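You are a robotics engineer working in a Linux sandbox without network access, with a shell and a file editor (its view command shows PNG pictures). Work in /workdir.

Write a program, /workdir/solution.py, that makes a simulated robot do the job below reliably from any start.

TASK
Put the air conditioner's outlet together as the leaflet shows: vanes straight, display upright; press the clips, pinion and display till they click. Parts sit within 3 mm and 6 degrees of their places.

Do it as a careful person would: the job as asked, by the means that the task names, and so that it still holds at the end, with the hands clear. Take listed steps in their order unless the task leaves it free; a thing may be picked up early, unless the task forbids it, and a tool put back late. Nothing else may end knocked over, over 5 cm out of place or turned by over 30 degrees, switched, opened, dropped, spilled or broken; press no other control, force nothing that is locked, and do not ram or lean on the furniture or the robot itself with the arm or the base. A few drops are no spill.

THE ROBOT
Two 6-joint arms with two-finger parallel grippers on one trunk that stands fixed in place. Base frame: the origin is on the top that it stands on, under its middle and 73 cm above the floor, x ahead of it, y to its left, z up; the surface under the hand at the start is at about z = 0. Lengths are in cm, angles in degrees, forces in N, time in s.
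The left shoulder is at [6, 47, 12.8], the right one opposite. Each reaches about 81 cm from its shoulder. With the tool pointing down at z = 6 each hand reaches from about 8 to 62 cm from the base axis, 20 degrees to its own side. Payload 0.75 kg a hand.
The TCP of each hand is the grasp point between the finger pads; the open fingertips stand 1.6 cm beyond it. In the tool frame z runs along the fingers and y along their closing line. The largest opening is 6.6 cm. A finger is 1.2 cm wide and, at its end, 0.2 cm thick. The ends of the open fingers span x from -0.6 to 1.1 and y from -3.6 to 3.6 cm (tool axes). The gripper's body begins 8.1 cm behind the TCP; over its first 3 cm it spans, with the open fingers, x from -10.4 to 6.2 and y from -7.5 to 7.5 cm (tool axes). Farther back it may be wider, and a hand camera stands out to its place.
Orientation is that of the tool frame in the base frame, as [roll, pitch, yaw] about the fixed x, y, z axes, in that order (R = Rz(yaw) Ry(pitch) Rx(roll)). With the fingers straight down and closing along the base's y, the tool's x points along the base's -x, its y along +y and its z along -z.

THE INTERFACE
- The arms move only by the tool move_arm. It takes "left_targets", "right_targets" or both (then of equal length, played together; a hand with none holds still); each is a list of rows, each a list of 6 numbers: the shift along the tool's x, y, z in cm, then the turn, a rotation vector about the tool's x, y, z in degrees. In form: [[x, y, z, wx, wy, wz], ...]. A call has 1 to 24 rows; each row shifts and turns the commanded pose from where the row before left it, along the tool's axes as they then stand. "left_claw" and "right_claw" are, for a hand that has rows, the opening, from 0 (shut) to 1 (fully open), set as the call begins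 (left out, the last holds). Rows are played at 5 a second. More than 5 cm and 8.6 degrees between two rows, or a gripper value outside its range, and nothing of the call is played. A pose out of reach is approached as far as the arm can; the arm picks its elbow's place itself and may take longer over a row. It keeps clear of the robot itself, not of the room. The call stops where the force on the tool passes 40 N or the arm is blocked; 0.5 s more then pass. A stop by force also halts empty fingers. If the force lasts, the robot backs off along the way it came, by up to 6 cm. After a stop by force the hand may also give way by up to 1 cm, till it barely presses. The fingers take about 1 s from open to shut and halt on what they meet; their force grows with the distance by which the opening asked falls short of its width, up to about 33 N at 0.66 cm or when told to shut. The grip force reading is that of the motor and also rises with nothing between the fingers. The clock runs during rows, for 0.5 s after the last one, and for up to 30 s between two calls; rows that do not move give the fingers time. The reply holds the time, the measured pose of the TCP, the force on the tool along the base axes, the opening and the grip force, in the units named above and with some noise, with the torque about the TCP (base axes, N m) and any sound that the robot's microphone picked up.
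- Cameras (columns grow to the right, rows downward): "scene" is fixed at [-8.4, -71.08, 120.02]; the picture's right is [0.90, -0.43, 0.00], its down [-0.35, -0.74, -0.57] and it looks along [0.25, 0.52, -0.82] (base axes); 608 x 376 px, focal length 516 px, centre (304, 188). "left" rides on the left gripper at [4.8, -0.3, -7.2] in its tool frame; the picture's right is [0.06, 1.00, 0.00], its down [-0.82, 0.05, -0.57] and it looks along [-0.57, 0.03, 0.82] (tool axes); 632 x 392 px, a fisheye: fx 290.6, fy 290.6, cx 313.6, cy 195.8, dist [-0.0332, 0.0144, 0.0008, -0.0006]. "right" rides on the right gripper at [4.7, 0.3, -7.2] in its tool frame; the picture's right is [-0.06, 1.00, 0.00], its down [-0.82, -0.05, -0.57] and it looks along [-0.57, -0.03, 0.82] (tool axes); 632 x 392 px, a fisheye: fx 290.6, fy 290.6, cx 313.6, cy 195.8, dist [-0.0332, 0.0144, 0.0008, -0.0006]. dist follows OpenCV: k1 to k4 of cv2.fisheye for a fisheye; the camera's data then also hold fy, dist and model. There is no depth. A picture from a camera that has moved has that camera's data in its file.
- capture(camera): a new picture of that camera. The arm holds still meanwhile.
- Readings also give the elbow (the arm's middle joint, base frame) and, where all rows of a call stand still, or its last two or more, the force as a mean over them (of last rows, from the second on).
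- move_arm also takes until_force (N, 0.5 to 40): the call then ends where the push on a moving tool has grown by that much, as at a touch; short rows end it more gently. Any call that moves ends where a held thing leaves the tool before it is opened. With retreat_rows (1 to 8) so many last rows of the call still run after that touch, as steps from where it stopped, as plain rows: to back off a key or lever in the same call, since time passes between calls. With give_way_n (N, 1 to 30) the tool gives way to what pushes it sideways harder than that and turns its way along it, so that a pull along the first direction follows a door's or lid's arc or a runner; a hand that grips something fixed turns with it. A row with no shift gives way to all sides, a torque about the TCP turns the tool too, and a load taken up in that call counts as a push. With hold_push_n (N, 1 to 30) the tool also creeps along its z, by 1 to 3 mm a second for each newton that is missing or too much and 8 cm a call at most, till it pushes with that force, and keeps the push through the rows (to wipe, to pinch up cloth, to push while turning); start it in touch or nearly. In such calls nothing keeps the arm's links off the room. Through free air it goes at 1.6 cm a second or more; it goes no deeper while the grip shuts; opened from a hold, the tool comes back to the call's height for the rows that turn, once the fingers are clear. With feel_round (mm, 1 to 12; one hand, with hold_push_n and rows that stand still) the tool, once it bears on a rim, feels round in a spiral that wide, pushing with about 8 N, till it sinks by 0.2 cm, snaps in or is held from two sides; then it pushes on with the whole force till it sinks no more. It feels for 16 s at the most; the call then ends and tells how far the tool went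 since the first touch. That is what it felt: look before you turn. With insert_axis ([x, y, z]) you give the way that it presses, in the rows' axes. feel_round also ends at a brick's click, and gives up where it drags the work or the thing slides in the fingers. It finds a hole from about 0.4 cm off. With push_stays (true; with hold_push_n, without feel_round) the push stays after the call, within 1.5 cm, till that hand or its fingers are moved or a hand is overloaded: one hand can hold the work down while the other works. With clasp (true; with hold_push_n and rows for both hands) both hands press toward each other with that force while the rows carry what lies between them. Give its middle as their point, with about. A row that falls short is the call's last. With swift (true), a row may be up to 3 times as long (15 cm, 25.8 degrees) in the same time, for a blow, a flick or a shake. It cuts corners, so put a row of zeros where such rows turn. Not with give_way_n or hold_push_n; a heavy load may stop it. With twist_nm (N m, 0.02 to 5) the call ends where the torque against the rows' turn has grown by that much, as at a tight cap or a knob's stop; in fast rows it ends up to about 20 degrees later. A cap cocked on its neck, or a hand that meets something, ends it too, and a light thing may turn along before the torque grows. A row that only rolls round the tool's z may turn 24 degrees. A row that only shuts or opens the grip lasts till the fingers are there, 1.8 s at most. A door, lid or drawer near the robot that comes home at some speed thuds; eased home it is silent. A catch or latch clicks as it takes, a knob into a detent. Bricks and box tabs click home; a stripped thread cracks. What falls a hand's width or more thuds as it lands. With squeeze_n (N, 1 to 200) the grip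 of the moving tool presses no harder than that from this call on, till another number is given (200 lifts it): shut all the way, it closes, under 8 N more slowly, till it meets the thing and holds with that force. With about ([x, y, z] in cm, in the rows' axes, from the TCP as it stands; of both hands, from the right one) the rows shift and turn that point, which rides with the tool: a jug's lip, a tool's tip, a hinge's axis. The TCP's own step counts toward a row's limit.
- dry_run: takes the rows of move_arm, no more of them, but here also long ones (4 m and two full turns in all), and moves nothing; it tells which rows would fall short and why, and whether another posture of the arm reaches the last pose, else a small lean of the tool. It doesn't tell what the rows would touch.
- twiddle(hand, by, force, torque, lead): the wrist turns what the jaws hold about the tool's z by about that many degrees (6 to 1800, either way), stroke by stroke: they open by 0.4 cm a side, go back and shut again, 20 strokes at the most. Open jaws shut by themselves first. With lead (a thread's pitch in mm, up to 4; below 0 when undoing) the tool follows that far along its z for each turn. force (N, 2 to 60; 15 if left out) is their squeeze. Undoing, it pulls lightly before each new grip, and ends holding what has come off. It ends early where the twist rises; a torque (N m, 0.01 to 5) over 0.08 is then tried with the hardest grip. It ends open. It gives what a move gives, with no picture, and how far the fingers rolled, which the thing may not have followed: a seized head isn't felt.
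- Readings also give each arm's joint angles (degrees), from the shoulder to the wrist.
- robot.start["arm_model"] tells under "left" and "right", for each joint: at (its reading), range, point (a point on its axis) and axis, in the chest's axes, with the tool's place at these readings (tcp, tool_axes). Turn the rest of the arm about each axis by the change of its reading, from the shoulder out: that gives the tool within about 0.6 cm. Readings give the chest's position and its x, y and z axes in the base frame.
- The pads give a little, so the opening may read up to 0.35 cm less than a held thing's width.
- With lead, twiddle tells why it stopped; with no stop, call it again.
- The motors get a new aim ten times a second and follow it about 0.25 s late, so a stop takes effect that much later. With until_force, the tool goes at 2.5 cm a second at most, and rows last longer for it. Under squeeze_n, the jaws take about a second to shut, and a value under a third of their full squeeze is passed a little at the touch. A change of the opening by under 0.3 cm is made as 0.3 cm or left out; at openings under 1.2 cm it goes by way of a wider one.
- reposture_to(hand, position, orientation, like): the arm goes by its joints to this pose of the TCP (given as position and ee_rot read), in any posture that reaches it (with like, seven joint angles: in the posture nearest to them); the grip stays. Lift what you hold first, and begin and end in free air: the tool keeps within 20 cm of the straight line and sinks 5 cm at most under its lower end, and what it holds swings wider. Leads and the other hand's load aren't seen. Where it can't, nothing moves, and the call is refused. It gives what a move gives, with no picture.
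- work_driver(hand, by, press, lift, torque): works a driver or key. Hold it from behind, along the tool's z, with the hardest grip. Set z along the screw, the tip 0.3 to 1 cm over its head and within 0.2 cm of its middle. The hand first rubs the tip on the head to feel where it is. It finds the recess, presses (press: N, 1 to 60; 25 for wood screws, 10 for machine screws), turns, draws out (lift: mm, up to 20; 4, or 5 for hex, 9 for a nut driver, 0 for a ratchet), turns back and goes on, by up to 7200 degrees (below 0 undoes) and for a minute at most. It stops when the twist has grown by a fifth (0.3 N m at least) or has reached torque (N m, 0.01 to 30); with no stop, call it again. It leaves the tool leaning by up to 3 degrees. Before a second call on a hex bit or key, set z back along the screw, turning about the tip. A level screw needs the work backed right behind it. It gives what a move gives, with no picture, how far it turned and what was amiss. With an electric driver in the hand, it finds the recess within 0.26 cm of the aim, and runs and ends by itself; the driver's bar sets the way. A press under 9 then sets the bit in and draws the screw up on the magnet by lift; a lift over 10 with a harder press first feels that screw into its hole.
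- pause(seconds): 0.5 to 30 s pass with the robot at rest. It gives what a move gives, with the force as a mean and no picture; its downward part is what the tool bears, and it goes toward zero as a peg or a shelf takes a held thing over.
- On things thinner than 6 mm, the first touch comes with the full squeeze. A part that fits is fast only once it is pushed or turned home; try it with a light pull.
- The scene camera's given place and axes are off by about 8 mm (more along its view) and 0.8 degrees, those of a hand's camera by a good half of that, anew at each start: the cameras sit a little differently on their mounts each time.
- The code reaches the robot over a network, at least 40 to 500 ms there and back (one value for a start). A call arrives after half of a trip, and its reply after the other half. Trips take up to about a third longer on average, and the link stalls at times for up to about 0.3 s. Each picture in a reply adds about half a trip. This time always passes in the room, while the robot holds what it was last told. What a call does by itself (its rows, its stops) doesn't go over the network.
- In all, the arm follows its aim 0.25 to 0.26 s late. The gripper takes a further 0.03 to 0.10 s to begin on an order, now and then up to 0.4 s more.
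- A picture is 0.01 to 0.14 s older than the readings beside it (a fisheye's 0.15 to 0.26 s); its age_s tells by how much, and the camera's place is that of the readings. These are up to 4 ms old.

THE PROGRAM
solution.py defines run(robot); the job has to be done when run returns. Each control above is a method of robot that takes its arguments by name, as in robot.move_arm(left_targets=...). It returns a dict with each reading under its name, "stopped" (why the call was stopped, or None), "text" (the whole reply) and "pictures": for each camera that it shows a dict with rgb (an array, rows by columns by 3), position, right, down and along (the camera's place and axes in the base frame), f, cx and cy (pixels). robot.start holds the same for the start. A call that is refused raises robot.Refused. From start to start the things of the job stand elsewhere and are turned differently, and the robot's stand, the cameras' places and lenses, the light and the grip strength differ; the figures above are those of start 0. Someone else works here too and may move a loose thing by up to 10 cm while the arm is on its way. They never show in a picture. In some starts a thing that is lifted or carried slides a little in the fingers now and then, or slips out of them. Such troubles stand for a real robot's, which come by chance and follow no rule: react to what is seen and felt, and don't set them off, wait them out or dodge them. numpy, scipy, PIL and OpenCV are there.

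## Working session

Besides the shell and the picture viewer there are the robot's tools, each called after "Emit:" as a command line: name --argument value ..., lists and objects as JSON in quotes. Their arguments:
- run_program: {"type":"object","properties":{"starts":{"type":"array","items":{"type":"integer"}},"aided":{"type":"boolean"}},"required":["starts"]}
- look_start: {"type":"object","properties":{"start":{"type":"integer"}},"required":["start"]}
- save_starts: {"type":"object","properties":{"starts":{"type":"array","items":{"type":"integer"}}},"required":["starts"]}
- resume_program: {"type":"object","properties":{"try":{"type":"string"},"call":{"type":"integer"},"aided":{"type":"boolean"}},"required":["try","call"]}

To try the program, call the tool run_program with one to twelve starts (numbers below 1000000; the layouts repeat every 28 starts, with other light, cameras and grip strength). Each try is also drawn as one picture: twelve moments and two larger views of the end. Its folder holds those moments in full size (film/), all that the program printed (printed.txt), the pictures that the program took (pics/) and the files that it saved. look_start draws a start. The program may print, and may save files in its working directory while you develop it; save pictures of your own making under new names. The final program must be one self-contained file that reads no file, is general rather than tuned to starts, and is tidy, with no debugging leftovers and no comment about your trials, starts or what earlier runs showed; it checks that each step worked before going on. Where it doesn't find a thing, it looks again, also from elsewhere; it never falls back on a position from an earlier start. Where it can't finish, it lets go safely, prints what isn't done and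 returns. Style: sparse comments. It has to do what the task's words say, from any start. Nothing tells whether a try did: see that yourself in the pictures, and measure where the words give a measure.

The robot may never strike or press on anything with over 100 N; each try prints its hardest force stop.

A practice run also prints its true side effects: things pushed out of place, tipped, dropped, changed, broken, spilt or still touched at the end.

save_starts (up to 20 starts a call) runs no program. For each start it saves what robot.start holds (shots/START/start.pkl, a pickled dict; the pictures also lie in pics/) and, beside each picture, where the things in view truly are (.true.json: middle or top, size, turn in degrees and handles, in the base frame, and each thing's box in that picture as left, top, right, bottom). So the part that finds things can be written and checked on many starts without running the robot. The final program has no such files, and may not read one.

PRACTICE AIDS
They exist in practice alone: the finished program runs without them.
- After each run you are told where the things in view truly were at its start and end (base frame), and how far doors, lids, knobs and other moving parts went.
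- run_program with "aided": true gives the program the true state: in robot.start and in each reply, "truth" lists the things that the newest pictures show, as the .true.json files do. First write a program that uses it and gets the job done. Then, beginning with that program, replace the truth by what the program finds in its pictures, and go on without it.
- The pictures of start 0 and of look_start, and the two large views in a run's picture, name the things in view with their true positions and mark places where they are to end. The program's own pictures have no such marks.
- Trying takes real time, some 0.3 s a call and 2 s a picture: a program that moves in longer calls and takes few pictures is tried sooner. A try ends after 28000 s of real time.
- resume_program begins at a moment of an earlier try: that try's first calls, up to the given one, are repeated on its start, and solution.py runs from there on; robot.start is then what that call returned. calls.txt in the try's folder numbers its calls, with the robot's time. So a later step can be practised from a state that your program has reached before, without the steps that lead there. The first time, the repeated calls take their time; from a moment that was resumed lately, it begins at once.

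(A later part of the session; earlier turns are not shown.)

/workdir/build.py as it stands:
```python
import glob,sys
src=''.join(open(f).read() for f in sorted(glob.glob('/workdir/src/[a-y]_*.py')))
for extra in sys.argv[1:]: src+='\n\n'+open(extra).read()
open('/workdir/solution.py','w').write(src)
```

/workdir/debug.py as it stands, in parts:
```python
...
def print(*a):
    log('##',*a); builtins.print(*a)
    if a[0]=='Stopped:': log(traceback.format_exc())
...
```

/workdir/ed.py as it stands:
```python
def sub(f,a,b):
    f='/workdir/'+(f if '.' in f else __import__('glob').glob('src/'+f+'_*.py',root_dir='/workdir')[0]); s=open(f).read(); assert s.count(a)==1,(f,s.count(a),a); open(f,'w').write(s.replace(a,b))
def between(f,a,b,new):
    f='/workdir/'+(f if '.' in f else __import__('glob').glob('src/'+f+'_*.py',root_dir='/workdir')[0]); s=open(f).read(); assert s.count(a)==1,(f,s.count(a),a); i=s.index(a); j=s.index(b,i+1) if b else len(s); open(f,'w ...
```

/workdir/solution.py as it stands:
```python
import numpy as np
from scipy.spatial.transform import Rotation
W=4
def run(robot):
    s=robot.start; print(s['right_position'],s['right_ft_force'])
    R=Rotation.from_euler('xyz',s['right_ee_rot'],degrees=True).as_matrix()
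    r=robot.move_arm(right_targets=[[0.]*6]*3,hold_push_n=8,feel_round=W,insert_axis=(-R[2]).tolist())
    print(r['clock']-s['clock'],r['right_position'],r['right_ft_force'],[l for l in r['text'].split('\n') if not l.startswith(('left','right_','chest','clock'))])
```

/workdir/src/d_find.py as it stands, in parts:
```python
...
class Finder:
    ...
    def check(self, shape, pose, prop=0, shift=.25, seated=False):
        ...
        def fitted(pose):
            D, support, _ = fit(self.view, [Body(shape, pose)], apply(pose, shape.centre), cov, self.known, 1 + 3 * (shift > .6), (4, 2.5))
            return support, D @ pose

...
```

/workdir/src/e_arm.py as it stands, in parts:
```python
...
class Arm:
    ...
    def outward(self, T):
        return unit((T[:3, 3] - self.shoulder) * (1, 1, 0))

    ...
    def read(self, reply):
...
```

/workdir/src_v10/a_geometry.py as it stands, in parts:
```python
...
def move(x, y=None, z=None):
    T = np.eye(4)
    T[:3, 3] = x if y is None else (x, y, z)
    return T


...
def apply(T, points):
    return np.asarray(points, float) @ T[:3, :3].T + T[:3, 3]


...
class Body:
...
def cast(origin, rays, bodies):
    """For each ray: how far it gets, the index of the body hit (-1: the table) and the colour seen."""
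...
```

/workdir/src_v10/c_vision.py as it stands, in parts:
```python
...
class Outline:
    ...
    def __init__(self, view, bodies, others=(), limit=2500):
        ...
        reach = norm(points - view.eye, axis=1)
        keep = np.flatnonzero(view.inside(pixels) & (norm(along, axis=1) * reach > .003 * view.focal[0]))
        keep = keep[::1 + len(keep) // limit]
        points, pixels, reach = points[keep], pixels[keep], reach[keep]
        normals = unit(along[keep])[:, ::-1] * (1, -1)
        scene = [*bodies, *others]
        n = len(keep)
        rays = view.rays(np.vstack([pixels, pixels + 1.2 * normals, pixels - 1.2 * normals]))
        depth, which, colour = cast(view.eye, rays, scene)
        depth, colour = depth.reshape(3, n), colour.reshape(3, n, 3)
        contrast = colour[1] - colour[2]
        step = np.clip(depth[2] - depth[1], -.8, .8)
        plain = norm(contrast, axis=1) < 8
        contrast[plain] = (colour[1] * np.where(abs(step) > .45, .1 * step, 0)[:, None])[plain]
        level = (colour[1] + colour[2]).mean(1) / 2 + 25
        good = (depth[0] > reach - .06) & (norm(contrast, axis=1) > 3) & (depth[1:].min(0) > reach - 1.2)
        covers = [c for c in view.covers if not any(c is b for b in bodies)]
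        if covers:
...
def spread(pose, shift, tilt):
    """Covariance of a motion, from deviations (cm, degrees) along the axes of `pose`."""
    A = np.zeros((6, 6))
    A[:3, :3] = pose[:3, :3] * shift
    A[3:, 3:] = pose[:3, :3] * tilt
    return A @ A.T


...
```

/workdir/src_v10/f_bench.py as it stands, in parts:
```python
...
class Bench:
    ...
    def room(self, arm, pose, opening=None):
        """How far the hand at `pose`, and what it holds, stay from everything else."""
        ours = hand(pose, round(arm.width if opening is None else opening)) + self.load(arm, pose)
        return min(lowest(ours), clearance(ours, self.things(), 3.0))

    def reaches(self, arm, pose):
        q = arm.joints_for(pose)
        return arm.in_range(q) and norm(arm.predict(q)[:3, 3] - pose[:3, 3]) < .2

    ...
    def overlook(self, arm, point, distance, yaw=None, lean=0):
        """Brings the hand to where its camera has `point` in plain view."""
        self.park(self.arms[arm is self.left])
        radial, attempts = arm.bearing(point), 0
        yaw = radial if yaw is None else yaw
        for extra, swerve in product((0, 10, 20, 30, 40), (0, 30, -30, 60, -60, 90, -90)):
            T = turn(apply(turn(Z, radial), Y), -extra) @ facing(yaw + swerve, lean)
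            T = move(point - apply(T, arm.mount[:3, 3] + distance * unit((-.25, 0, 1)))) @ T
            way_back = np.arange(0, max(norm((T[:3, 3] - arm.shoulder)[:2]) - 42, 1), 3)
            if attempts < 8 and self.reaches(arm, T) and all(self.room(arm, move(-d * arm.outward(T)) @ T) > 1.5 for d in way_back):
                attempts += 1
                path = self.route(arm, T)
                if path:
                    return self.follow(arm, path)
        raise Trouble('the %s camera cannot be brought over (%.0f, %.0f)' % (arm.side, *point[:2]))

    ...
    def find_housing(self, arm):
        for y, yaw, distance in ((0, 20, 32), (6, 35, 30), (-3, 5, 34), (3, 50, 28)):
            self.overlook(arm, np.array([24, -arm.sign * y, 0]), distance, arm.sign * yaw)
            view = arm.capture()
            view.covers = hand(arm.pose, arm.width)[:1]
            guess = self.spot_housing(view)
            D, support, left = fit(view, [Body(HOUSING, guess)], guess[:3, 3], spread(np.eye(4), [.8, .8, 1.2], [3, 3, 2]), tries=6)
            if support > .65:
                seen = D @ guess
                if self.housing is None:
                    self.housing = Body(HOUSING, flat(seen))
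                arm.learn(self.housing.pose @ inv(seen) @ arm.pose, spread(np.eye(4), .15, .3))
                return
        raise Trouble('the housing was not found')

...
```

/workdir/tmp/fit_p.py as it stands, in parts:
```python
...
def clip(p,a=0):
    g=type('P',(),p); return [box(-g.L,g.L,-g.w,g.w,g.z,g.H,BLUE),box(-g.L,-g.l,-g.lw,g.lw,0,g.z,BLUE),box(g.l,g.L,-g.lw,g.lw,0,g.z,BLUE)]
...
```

```bash
cd /workdir && cat src/g_scout.py src/h_plan.py; cat debug.py
```

```text
# ---------------------------------------------------------------- knowing where things are

class Scout(Bench):
    def finder(self, arm, view, *but):
        return Finder(view, np.median(arm.tints, 0), self.housing, self.things(*but)[1:])

    def seat_pose(self, seat):
        return self.housing.pose @ move(seat.at)

    def nearer(self, point):
        return min(self.arms, key=lambda arm: norm(point[:2] - arm.shoulder[:2]))

    def tour(self, origin, unseen, swerve=0):
        """Looks over what is `unseen` of the table, outward from `origin`; yields each arm and view."""
        clear = np.min([b.distance(GRID.reshape(-1, 3) + .1 * Z) for b in (*self.fixtures[:3], self.leaflet)], 0)
        while True:
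            wanted = unseen & (clear.reshape(unseen.shape) > .5)
            gain = cv2.blur(wanted.astype(np.float32), (45, 45)) * wanted
            if gain.max() < .06:
                return
            point = GRID.reshape(-1, 3)[(gain / (25 + norm(GRID - origin, axis=-1)) ** 2).argmax()]
            unseen &= norm(GRID - point, axis=-1) > 5
            arm = self.nearer(point)
            try:
                self.overlook(arm, point, 28, arm.bearing(point) + swerve, 5)
            except Trouble:
                continue
            view = self.look(arm)
            rays = GRID.reshape(-1, 3) - view.eye
            plain = (cast(view.eye, unit(rays), view.covers + self.fixtures[:3])[1] < 0) & (norm(rays, axis=1) < 38)
            plain = plain.reshape(unseen.shape) & view.inside(view.project(GRID), 6)
            unseen &= cv2.erode(plain.astype(np.uint8), np.ones((7, 7), np.uint8)) == 0
            yield arm, view

    def survey(self):
        """Finds the leaflet, the rests, the tray and every part."""
        def finders(*but):
            return (self.finder(arm, view, *but) for arm, view in views)

        origin, unseen = np.array([25, -70, 0]), TABLE_TOP.copy()
        views = list(self.tour(origin, unseen))
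        flap, = (p for p in self.parts if p.kind is FLAPS)
        flaps = [s for f in finders(self.leaflet) for s in f.search(FLAP, FLAPS.usual, FLAPS.prop, most=2)]
        paper = overhead(finders(self.leaflet), PAPER, 0)
        self.find_leaflet(paper, max(flaps).pose if flaps else AWAY)
        if self.assign(flap, flaps):
            self.find_leaflet(paper, flap.pose)
            self.flap_rest.pose = flat(flap.pose)
        views += self.tour(origin, unseen)
        wood = overhead(finders(), WOOD, .8)
        rest = max((s for f in finders() for s in f.search(BAR_REST, UPRIGHT, most=2)), default=None)
        if rest and rest.merit > .5:
            self.fixtures.append(Body(BAR_REST, rest.pose))
        self.find_tray(rectangle(wood, TRAY_HALF, range(-90, 90, 3)))
        sightings = {kind: [] for kind in (DISPLAYS, MOTORS, PINIONS, CLIPS, BARS)}
        for finder in finders():
            for kind, found in sightings.items():
                found += finder.search(kind.shape, kind.usual, kind.prop)
        for kind, part in product(sightings, self.parts):
            if part.kind is kind:
                self.assign(part, sightings[kind])

    def find_leaflet(self, paper, flap_pose):
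        """Places the leaflet on what looks like paper behind the housing, and is not the flap."""
        flap = Body(FLAP, flap_pose)
        paper = np.where(GRID[..., 0] > self.housing.middle[0] + 8, np.minimum(3 * paper + 1.5, 1), 0)
        paper[flap.distance(GRID.reshape(-1, 3) + flap.middle * Z).reshape(paper.shape) < 1] = -1
        self.leaflet = Body(LEAFLET, rectangle(paper, (12, 20.7), range(-20, 21)) @ move(-12.2, 0, 0))

    def stock(self):
        pegs = np.array([(self.tray.pose @ peg)[:3, 3] for peg in TRAY_PEGS])
        return [p for p in self.things() if p.shape is VANE and norm(pegs - p.pose[:3, 3], axis=1).min() < 1]

    def find_tray(self, guess):
        """Finds the tray, and with it the vanes that stand on it, near a guess at its middle."""
        stock, back, arm = self.stock(), inv(self.tray.pose), self.nearer(guess[:3, 3])
        shape = Shape(TRAY.solids + [s.moved(back @ p.pose) for p in stock for s in VANE.solids[:4]], .3)
        for swerve in (0, 50, -50):
            self.overlook(arm, guess[:3, 3], 30, arm.bearing(guess[:3, 3]) + swerve)
            finder = self.finder(arm, self.look(arm), self.tray, *stock)
            middle = rectangle(overhead([finder], WOOD, .8), TRAY_HALF, range(-90, 90, 3))
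            best = max(finder.check(shape, T @ turn(Z, a) @ move(-TRAY.centre * X), shift=.5)
                       for a in (0, 90, 180, 270) for T in (guess, middle))
            if best.merit > .45:
                for body in (self.tray, *stock):
                    body.pose = best.pose @ back @ body.pose
                return
            guess = middle
        raise Trouble('the tray of vanes was not found')

    def follow_tray(self, view):
        group = [self.tray, *self.stock()]
        cov = spread(np.eye(4), [.5, .5, .15], [.7, .7, 2.5])
        D, support, _ = fit(view, group, self.tray.middle, cov, self.things(*group), tries=2)
        if support > .6:
            for body in group:
                body.pose = D @ body.pose
        return support > .6

    def assign(self, part, sightings, least=.5):
        """Takes the best of the sightings for the part. Doubtful ones are looked at from close by."""
        tried = part.misses[2:]
        for sighting in sorted(sightings, reverse=True):
            others = [p.middle for p in self.parts if p.kind is part.kind and p.pose is not None]
            if sighting.merit < .3 or len(tried) > 5:
                break
            if any(norm((sighting.middle - p)[:2]) < .4 * part.shape.radius + .6 for p in others + tried):
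                continue
            part.pose = sighting.pose
            if sighting.merit > (.9 if part.kind.prop or part.fallen else .68) or self.inspect(part, least=least):
                return True
            tried.append(sighting.middle)
            part.pose = None
        return False

    def inspect(self, part, swerve=0, least=.4):
        """Looks at a part from close by; says whether it is there."""
        arm = self.nearer(part.middle)
        yaw = arm.bearing(part.middle)
        if part.kind is FLAPS:
            yaw += wrap(heading(part.pose[:3, 0]) - yaw, 180)
        try:
            self.overlook(arm, part.middle, 16 + .6 * part.shape.radius, yaw + swerve)
        except Trouble:
            return False
        return self.track(arm, self.look(arm), part, .5, least)

    def track(self, arm, view, part, shift=.3, least=.4):
        """Finds the part again in a view, at or near where it was."""
        finder = self.finder(arm, view, part)
        prop = max(part.kind.prop, 5 * part.fallen)
        seated = part.handled and not part.fallen
        best = finder.check(part.shape, part.pose, prop, shift, seated)
        if best.merit < (.75 if part.fallen else .55):
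            near = part.middle, 13 + part.shape.radius
            found = finder.hunt(part.kind, *near) if part.handled else finder.search(part.shape, part.kind.usual, prop, *near)
            if part.handled and best.merit < .45:
                found.append(finder.check(part.shape, part.pose, 15, .8, seated))
            best = max([best, *(s for s in found if s.merit > max(.5, best.merit + .08))])
        if part.fallen or part.kind is BARS and not part.handled:
            best = finder.at_rest(part.shape, best)
        found = best.merit > least or part.faint and best.support > .65
        if found:
            part.pose = best.pose
        return found

    def seek(self, part, seat):
        """Searches the table for a part that is not where it should be. It may also have fallen into its seat."""
        origin = self.housing.middle if part.lost_at is None else part.lost_at
        for swerve, least in ((0, .5), (70, .35)):
            for arm, view in self.tour(origin, TABLE_TOP.copy(), swerve):
                finder = self.finder(arm, view)
                seated = finder.check(part.shape, self.seat_pose(seat), 5, .3, True)
                if part.handled and seated.merit > .6 and not part.misses:
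                    part.pose, part.fallen = seated.pose, False
                    return
                sightings = finder.search(part.shape, part.kind.usual, part.kind.prop)
                if self.assign(part, sightings + finder.hunt(part.kind), least):
                    part.faint = least < .4
                    return
            part.misses = []
        raise Trouble('a %s was not found' % part.kind.name)


# ---------------------------------------------------------------- planning the way from the table to the seat

class Relief:
    """The heights of some bodies over the table, each grown by a margin."""

    CELL, CORNER, SIZE = .2, np.array([-20, -75]), np.array([500, 750])

    def __init__(self, bodies, margin):
        self.heights = np.full(self.SIZE, margin, np.float32)
        for body in bodies:
            for solid in body.shape.solids:
                corners = apply(body.pose, solid.corners)
                (i0, j0), (i1, j1) = self.cells(corners.min(0) - margin), self.cells(corners.max(0) + margin) + 1
                x, y = ((np.arange(a, b) + .5) * self.CELL + c for a, b, c in zip((i0, j0), (i1, j1), self.CORNER))
                n = solid.normals @ body.pose[:3, :3].T
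                offsets = solid.offsets + n @ body.pose[:3, 3] + margin
                up = np.where(abs(n[:, 2]) < 1e-4, 1e-4, n[:, 2])
                z = (offsets - n[:, 0] * x[:, None, None] - n[:, 1] * y[:, None]) / up
                top, patch = z[..., up > 0].min(-1), self.heights[i0:i1, j0:j1]
                patch[:] = np.where(top > z[..., up < 0].max(-1), np.maximum(patch, top), patch)

    def cells(self, points):
        return np.clip(((points[..., :2] - self.CORNER) / self.CELL).astype(int), 0, self.SIZE - 1)

    def under(self, points):
        cells = self.cells(points)
        return self.heights[cells[..., 0], cells[..., 1]]

    def cleared(self, points):
        return (points[..., 2] > self.under(points)).all(-1)

    def bare_spot(self, near, pull):
        """A roomy place on the table, drawn toward a point."""
        bare = (self.under(GRID) < 1.5) & (abs(GRID - (27, 0, 0)) < (23, 40, 1)).all(-1)
        room = np.minimum(cv2.distanceTransform(bare.astype(np.uint8), cv2.DIST_L2, 5) / 2, 6)
        return GRID.reshape(-1, 3)[(room - pull * norm(GRID - near, axis=-1)).argmax()]


FINGER_PROBES = Shape(fingers_shape(.02).solids, .45).points
PALM_PROBES = Shape(PALM.solids, 1.2).points
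Place = namedtuple('Place', 'pose guided cost')
Step = namedtuple('Step', 'arm grasp width place end final')


class Planner(Scout):
    def efforts(self, kind, pose, reliefs, spare, chosen=True):
        """What it costs each arm to hold a part at `pose` with each grasp, the fingers `spare` wider."""
        grasps, (tight, loose, wide) = kind.grasps, reliefs
        T = pose @ grasps.poses
        lean, askew = np.degrees(np.arccos(np.clip(-T[:, 2, 2], -1, 1))), np.degrees(np.arcsin(np.minimum(abs(T[:, 2, 1]), 1)))
        efforts, openings = np.full((2, len(T)), np.inf), np.minimum(grasps.widths + spare, Arm.OPEN)
        i = np.flatnonzero(np.isfinite(grasps.costs) & (lean < 68) & (askew < 28) & chosen)
        if len(i):
            efforts[:, i] = [arm.strain(T[i], openings[i]) for arm in self.arms]
            efforts[:, i] += grasps.costs[i] + (lean[i] / 30) ** 2 + askew[i] / 10
            i = i[np.isfinite(efforts[:, i]).any(0)]
            turns, places = T[i, :3, :3].transpose(0, 2, 1), T[i, None, :3, 3]
            fingers, shut = (opened(FINGER_PROBES, widths[i]) @ turns + places for widths in (openings, grasps.widths))
            palm = PALM_PROBES @ turns + places
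            free = tight.cleared(fingers) & tight.cleared(shut) & wide.cleared(palm)
            efforts[:, i] += np.where(free, 2.0 * ~loose.cleared(fingers + .4 * Z) + 1.0 * ~wide.cleared(palm - .7 * Z), np.inf)
        for arm, failed, blame in self.mishaps:
            alike = (norm(T[:, :3, 3] - failed[:3, 3], axis=1) < 2.5) & ((T[:, :3, :3] * failed[:3, :3]).sum((1, 2)) > 2.9)
            efforts[self.arms.index(arm)] += blame * alike
        return efforts

    def places(self, part, relief):
        """Where the part can be put down on its way."""
        found = []
        if part.kind is VANES:
            pegs = [self.tray.pose @ peg for peg in TRAY_PEGS] + [self.seat_pose(seat) for seat in VANE_SEATS]
            others = [p.pose[:3, 3] for p in self.things(part) if p.shape is VANE]
            found = [Place(T, True, 0) for T in pegs if all(norm(T[:3, 3] - p) > 2 for p in others)]
        if part.kind is FLAPS:
            found = [Place(self.flap_rest.pose @ move(0, 0, 1.45), False, 0)]
        spots = {tuple(relief.bare_spot((x, y, 0), pull))
                 for x, y, pull in ((12, 0, .6), (40, 0, .6), (13, -9, .4), (13, 9, .4), (30, -28, .3), (16, 24, .3))}
        stances, odds = part.shape.stances
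        stances = stances[(stances[:, 2, 2] > .95) | (odds > .6 * odds.max()) | (stances[:, 2, :3] @ part.pose[2, :3] > .95)]
        if part.kind is PINIONS:
            stances = [np.eye(4)] + [move(0, 0, 1.07) @ turn(Y, 90) @ twin for twin in PINIONS.twins[::2] if part.pose[2, 2] < -.5]
        for stance, spot, yaw in product(stances, spots, range(0, 360, 20)):
            pose = move(spot) @ turn(Z, yaw) @ stance
            if (relief.under(apply(pose, part.shape.points[::7])) < 1.5).all():
                found.append(Place(pose, False, 8 * (part.kind is VANES and stance[2, 2] > .95)))
        return found

    def plan(self, part, seat, aside=False):
        """The first step of the cheapest way to bring a part to its seat; with `aside`, one that leads elsewhere."""
        kind, grasps, others = part.kind, part.kind.grasps, self.things(part)
        reliefs = [Relief(others, margin) for margin in (.12, .5, 1.0)]
        lean = np.degrees(np.arccos(np.clip(-grasps.poses[:, 2, 2], -1, 1)))
        places = [Place(self.seat_pose(seat) @ twin, True, 0) for twin in kind.twins]
        seats = len(places)
        puts = [self.efforts(kind, p.pose, reliefs, .5, grasps.fitting) + lean / 6 for p in places]
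        first = self.efforts(kind, part.pose, reliefs, 1.0)
        if part.fallen:
            first = np.minimum(first, 30 + self.efforts(kind, part.pose, [Relief(others, .03), *reliefs[1:]], .7))
        for a, arm in enumerate(self.arms):
            if arm.held is part:
                unlike = (np.linalg.norm((arm.grip @ grasps.poses - np.eye(4)) * (3, 3, 3, 1), axis=(1, 2)))
                first[:] = np.inf
                first[a, np.where(np.isfinite(grasps.costs), unlike, np.inf).argmin()] = 0
        takes, slips = [], {}
        if aside or (first + np.min(puts, 0)).min() > 8:
            places += [p for p in self.places(part, reliefs[2]) if not p.guided or
                       min(norm(p.pose[:3, 3] - T[:3, 3]) for T in (part.pose, places[0].pose)) > 1.5]
        for n, place in list(enumerate(places))[seats:]:
            takes.append(self.efforts(kind, place.pose, reliefs, 1.0))
            tips = np.arange(-kind.slop // 5, kind.slop // 5 + 1)
            put = np.array([np.roll(takes[-1].reshape(-1, len(PITCHES)), -k, 1).reshape(2, -1) + .3 * k * k for k in tips])
            slips[n] = tips[put.argmin(0)]
            puts.append(put.min(0) + place.cost + place.guided * np.where(grasps.fitting, lean / 6, 6))
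        puts, left = np.array(puts), np.r_[np.zeros(seats), np.full(len(takes), np.inf)]
        for _ in range(4 if takes else 0):
            left[seats:] = 7 + (np.array(takes) + (puts + left[:, None, None]).min(0)).min((1, 2))
        if aside:
            left = np.r_[left[:seats] + 1e3, np.minimum(left[seats:], 200)]
        total = first + puts + left[:, None, None]
        n, a, g = np.unravel_index(total.argmin(), total.shape)
        if total[n, a, g] > 500:
            return None
        tipped = g if n < seats else g - g % len(PITCHES) + (g + slips[n][a, g]) % len(PITCHES)
        end = places[n].pose @ grasps.poses[tipped] @ inv(grasps.poses[g])
        return Step(self.arms[a], grasps.poses[g], grasps.widths[g], places[n], end, n < seats)
import pickle,time,traceback,os,sys,builtins
np.set_printoptions(suppress=True,precision=2,linewidth=200)
NAMES={id(globals()[n]):n for n in 'HOUSING VANE BAR FLAP CLIP MOTOR PINION DISPLAY BAR_REST TRAY'.split()}
DBG=dict(n=-1,calls=0,views=[],bench=None,log=open('log.txt','w'),t=0,steps=[])
def log(*a): DBG['log'].write(' '.join(str(x) for x in a)+'\n'); DBG['log'].flush()
def print(*a):
    log('##',*a); builtins.print(*a)
    if a[0]=='Stopped:': log(traceback.format_exc())
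def lean_of(T): return round(float(np.degrees(np.arctan2(-T[2, 0], -T[2, 2])))), round(float(np.degrees(np.arcsin(np.clip(abs(T[2, 1]), 0, 1)))))
def _cap(self,f=Arm.capture):
    v=f(self); DBG['n']+=1; DBG['calls']+=1; v.number=DBG['n']; v.side=self.side; v.width=self.width; v.fits=[]
    DBG['views'].append(dict(n=v.number,call=DBG['calls'],side=v.side,width=v.width,view=v,fits=v.fits,tag='',pic=dict(rgb=cv2.imencode('.jpg',v.rgb,[1,97,cv2.IMWRITE_JPEG_SAMPLING_FACTOR,cv2.IMWRITE_JPEG_SAMPLING_FACTOR_444])[1],f=v.focal[0],fy=v.focal[1],cx=v.centre[0],cy=v.centre[1],dist=v.dist,model='fisheye')))
    for l in DBG['views'][:-1]: _close(l)
    return v
def _close(l):
    if 'view' in l:
        v=l.pop('view'); l['pose']=v.pose; l['tool']=v.pose@inv(getattr(DBG['bench'],v.side).mount); b=DBG['bench']
        l['parts']=[p.pose for p in b.parts]
Arm.capture=_cap
def _init(self,robot,f=Bench.__init__): DBG['bench']=self; f(self,robot)
Bench.__init__=_init
def fit(view,bodies,about,cov,*a,f=fit,**k):
    r=f(view,bodies,about,cov,*a,**k); n=NAMES.get(id(bodies[0].shape),'F')
    view.fits.append((n,inv(view.pose)@r[0]@bodies[0].pose,r[1])); return r
def _look(self,arm,f=Bench.look):
    before=arm.predict(arm.q); v=f(self,arm)
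    if v.fits:
        n,T,s=v.fits[0]; p=apply(arm.pose,PAD)
        log('[%d %s c%d H %.2f d%s]'%(v.number,arm.side[0],DBG['calls'],s,10*gap(before,arm.pose,p)[:3]))
    else: log('[%d %s c%d]'%(v.number,arm.side[0],DBG['calls']))
    return v
Bench.look=_look
def _read(self,reply,f=Arm.read):
    f(self,reply); DBG['calls']+=1; DBG['t']=reply.get('clock',0)
    DBG.setdefault('reads',[]).append((self.side,self.q,getattr(self,'aim',self.q),self.force,self.moment,self.pose,DBG['calls']))
    t=reply.get('text','') if reply is not self.robot.start else ''
    extra=[l for l in t.split('\n') if l and ('short' in l or not l.startswith(('left','right','chest','clock')))]
    if reply.get('stopped') or (extra and (extra!=DBG.get('extra') or 'heard' in t)): log('   REPLY',self.side,reply.get('stopped'),extra)
    DBG['extra']=extra
Arm.read=_read
def _check(self,shape,pose,*a,f=Finder.check,**k):
    s=f(self,shape,pose,*a,**k)
    if DBG.get('checks'): log('     check',NAMES.get(id(shape)),'%.2f sup %.2f shown %.2f'%(s.merit,self.view.fits[-1][2],s.support),gap(pose,s.pose,s.middle),s.middle)
    return s
Finder.check=_check
def _track(self,arm,view,part,*a,f=Scout.track,**k):
    DBG['checks']=True; r=f(self,arm,view,part,*a,**k); DBG['checks']=False; return r
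Scout.track=_track
def _grip(self,arm,f=Handler.match_grip):
    g=arm.grip; n=len(DBG['views'])
    r=(0,0)
    try: r=f(self,arm); return r
    finally: log('     grip %.2f of'%r[1],' '.join('%.2f'%x[2] for x in DBG['views'][n]['fits'] if x[0]!='HOUSING'),gap(g,arm.grip,PAD),'w %.2f'%arm.width)
Handler.match_grip=_grip
def _shift(self,v,about,free=False,f=Arm.shift):
    p=apply(inv(self.pose),about); r=f(self,v,about,free); v=np.array(v,float); T=DBG.get('goal'); m=None
    if T is not None:
        m=gap(T,self.pose,apply(T,p)); R=turn(Z,self.bearing(about))[:3,:3]; m[:3]=m[:3]@R*10; v[:3]=v[:3]@R*10
        DBG['steps'].append((DBG.get('steer'),self.side,v,m,self.force,self.push))
        log('        cmd %5.1f %5.1f %5.1f | off %5.1f %5.1f %5.1f  %5.1f %5.1f %5.1f | F %5.1f %5.1f %5.1f b %.1f push %.1f'%(*v[:3],*m,*(self.force@R),self.burden,self.push))
    return r
Arm.shift=_shift
def _steer(self,T,point=PAD,step=.2,gain=.7,push=None,f=Arm.steer):
    DBG['goal']=T; DBG['steer']=DBG.get('steer',0)+1; m=gap(T,self.pose,apply(T,point)); m[:3]=m[:3]@turn(Z,self.bearing(T[:3,3]))[:3,:3]*10
    log('      steer step',step,'push',push,'from',m.round(1)); return f(self,T,point,step,gain,push)
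Arm.steer=_steer
def _ft(self,view,f=Scout.follow_tray):
    T=self.tray.pose; r=f(self,view); log('     tray %.2f'%view.fits[-1][2],gap(T,self.tray.pose,self.tray.middle)); return r
Scout.follow_tray=_ft
def _plan(self,part,seat,aside=False,f=Planner.plan):
    s=f(self,part,seat,aside)
    if s is None: log('NO PLAN',seat.name,part.middle); return s
    log('PLAN %s t%.0f c%d %s from %s lean %s w %.2f -> %s lean %s slop %.0f up %.0f %s'%(seat.name,DBG['t'],DBG['calls'],s.arm.side,part.middle.round(1),lean_of(part.pose@s.grasp),s.width,s.end[:3,3].round(1),lean_of(s.end@s.grasp),norm(gap(s.end,s.place.pose)[3:]),angle(s.place.pose[:3,2],Z),'SEAT' if s.final else 'peg' if s.place.guided else ''))
    return s
Planner.plan=_plan
def _err(self,part,seat,f=Fitter.error):
    r=f(self,part,seat); log('ERROR',seat.name,r); return r
Fitter.error=_err
def _fing(self,opening,*a,f=Arm.set_fingers,**k):
    z=self.pose; f(self,opening,*a,**k); log('     fingers %.2f -> %.2f f %.0f moved'%(opening,self.width,self.reply[self.side+'_gripper_force']),(10*gap(z,self.pose)[:3]).round(1))
Arm.set_fingers=_fing
for _c,_n in ((Handler,'let_go'),(Handler,'insert'),(Handler,'set_down'),(Arm,'press'),(Arm,'feel_round'),(Handler,'shed'),(Handler,'take_stock'),(Fitter,'review'),(Scout,'seek'),(Scout,'find_tray'),(Scout,'inspect'),(Arm,'rise')):
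    def _w(self,*a,f=getattr(_c,_n),n=_n,**k): log('   >',n); return f(self,*a,**k)
    setattr(_c,_n,_w)
def dump():
    b=DBG['bench']
    for l in DBG['views']: _close(l)
    pickle.dump(dict(H=b.housing.pose,views=DBG['views'],steps=DBG['steps'],reads=DBG['reads'],tints={a.side:np.median(a.tints,0) for a in b.arms if a.tints},parts=[(p.kind.name,p.pose) for p in b.parts],fixtures=[(NAMES.get(id(f.shape)),f.pose) for f in b.fixtures],leaflet=b.leaflet.pose),open('log.pkl','wb'))
    import resource; print('MB %d cpu %.0f calls %d pics %d clock %.0f'%(resource.getrusage(0).ru_maxrss/1024,time.process_time(),DBG['calls'],len(DBG['views']),DBG['t']))
def run(robot,f=run):
    try: f(robot)
    except Exception: log(traceback.format_exc()); print(traceback.format_exc()[-250:])
    finally: dump()

def _allowed(self,arm,path,f=Bench.allowed):
    r=f(self,arm,path)
    if not r: log('     not allowed',arm.side,arm.predict(path[-1])[:3,3].round(1))
    return r
Bench.allowed=_allowed
```

```bash
cd /workdir && export OMP_NUM_THREADS=1 OPENBLAS_NUM_THREADS=1 && python3 build.py && python3 - <<'EOF'
import ast,collections,re
src=open('solution.py').read()
t=ast.parse(src)
loads=collections.Counter()
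stores=collections.Counter()
for n in ast.walk(t):
    if isinstance(n,ast.Name): (loads if isinstance(n.ctx,ast.Load) else stores)[n.id]+=1
    elif isinstance(n,ast.Attribute): (loads if isinstance(n.ctx,ast.Load) else stores)[n.attr]+=1
    elif isinstance(n,(ast.FunctionDef,ast.ClassDef)): stores[n.name]+=1
    elif isinstance(n,ast.alias): stores[(n.asname or n.name)]+=1
print('never loaded:',[k for k in stores if not loads[k] and not k.startswith('__')])
for f in ast.walk(t):
    if isinstance(f,ast.FunctionDef):
        used={n.id for n in ast.walk(f) if isinstance(n,ast.Name) and isinstance(n.ctx,ast.Load)}
        st={n.id for n in ast.walk(f) if isinstance(n,ast.Name) and isinstance(n.ctx,ast.Store)}|{a.arg for a in f.args.args}
        u=[a for a in st if a not in used and a not in('_','self')]
        if u: print(f.name,u)
print(max(map(len,src.split('\n'))), len(src.split('\n')), len(src))
print([ (i,len(l)) for i,l in enumerate(src.split('\n')) if len(l)>130])
print([l.strip() for l in src.split('\n') if '#' in l])
EOF
python3 -c "import solution" ; free -m; df -h /workdir | tail -1
```

```text
never loaded: ['run', '_']
__init__ ['which']
find_housing ['left']
survey ['found']
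139 2107 105786
[(766, 135), (892, 139), (1360, 132), (1436, 132), (1712, 131)]
['# ---------------------------------------------------------------- poses (4 x 4, cm, degrees)', '# ---------------------------------------------------------------- shapes made of convex solids', '# ---------------------------------------------------------------- the parts', "# Housing axes: x toward its tall wall, y toward the display, z up. Each part's axes are parallel to", '# these when it is in its place.', '# ---------------------------------------------------------------- pictures and edge fitting', '# ---------------------------------------------------------------- finding things by colour', 'if shape is BAR and not seated:  # any long edge bears out its sides', '# ---------------------------------------------------------------- one arm', '# kinematics', '# what the readings miss: joint offsets, sag, a base offset and a smooth remainder', '# moving', '# ---------------------------------------------------------------- the bench: moving about and looking', '# calibration', '# ---------------------------------------------------------------- knowing where things are', '# ---------------------------------------------------------------- planning the way from the table to the seat', '# ---------------------------------------------------------------- picking up and putting down', 'if kind is FLAPS:  # a push would slide it along its bearings', '# ---------------------------------------------------------------- the job']
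               total        used        free      shared  buff/cache   available
Mem:            3984         451        3410          13         410        3533
Swap:              0           0           0
/dev/vda        252G   12G   70G  14% /
```

```bash
cd /workdir && export OMP_NUM_THREADS=1 OPENBLAS_NUM_THREADS=1 && cat > tmp/e1.py <<'EOF'
from ed import *
sub('c', '''        depth, which, colour = cast(view.eye, rays, scene)
''', '''        depth, _, colour = cast(view.eye, rays, scene)
''')
sub('f', '''            D, support, left = fit(view, [Body(HOUSING, guess)], guess[:3, 3], spread(np.eye(4), [.8, .8, 1.2], [3, 3, 2]), tries=6)
''', '''            cov = spread(np.eye(4), [.8, .8, 1.2], [3, 3, 2])
            D, support, _ = fit(view, [Body(HOUSING, guess)], guess[:3, 3], cov, tries=6)
''')
sub('d', '''        d = (np.minimum(red - blue - .3 + .25 * np.clip(bright, 0, .5), 0) / .06) ** 2 + (np.minimum(red + blue + .03, 0) / .04) ** 2 \\
            + (np.maximum(bright - .35, 0) / .15) ** 2 + (np.minimum(bright + .6, 0) / .2) ** 2
''', '''        d = (np.minimum(red - blue - .3 + .25 * np.clip(bright, 0, .5), 0) / .06) ** 2 \\
            + (np.minimum(red + blue + .03, 0) / .04) ** 2 \\
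            + (np.maximum(bright - .35, 0) / .15) ** 2 + (np.minimum(bright + .6, 0) / .2) ** 2
''')
sub('d', '''            D, support, _ = fit(self.view, [Body(shape, pose)], apply(pose, shape.centre), cov, self.known, 1 + 3 * (shift > .6), (4, 2.5))
''', '''            tries = 4 if shift > .6 else 1
            D, support, _ = fit(self.view, [Body(shape, pose)], apply(pose, shape.centre), cov, self.known, tries, (4, 2.5))
''')
sub('f', '''            if attempts < 8 and self.reaches(arm, T) and all(self.room(arm, move(-d * arm.outward(T)) @ T) > 1.5 for d in way_back):
''', '''            rooms = (self.room(arm, move(-d * arm.outward(T)) @ T) for d in way_back)
            if attempts < 8 and self.reaches(arm, T) and all(room > 1.5 for room in rooms):
''')
sub('h', '''        lean, askew = np.degrees(np.arccos(np.clip(-T[:, 2, 2], -1, 1))), np.degrees(np.arcsin(np.minimum(abs(T[:, 2, 1]), 1)))
''', '''        lean = np.degrees(np.arccos(np.clip(-T[:, 2, 2], -1, 1)))
        askew = np.degrees(np.arcsin(np.minimum(abs(T[:, 2, 1]), 1)))
''')
EOF
PYTHONPATH=$PYTHONPATH:/workdir python3 tmp/e1.py && python3 build.py && python3 -c "import solution" && awk 'length>128 {print FNR": "length}' solution.py; md5sum solution.py
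```

```text
913: 130
1012: 130
1718: 131
d666b4e82b766e4c76cafa56abd65958  solution.py
```

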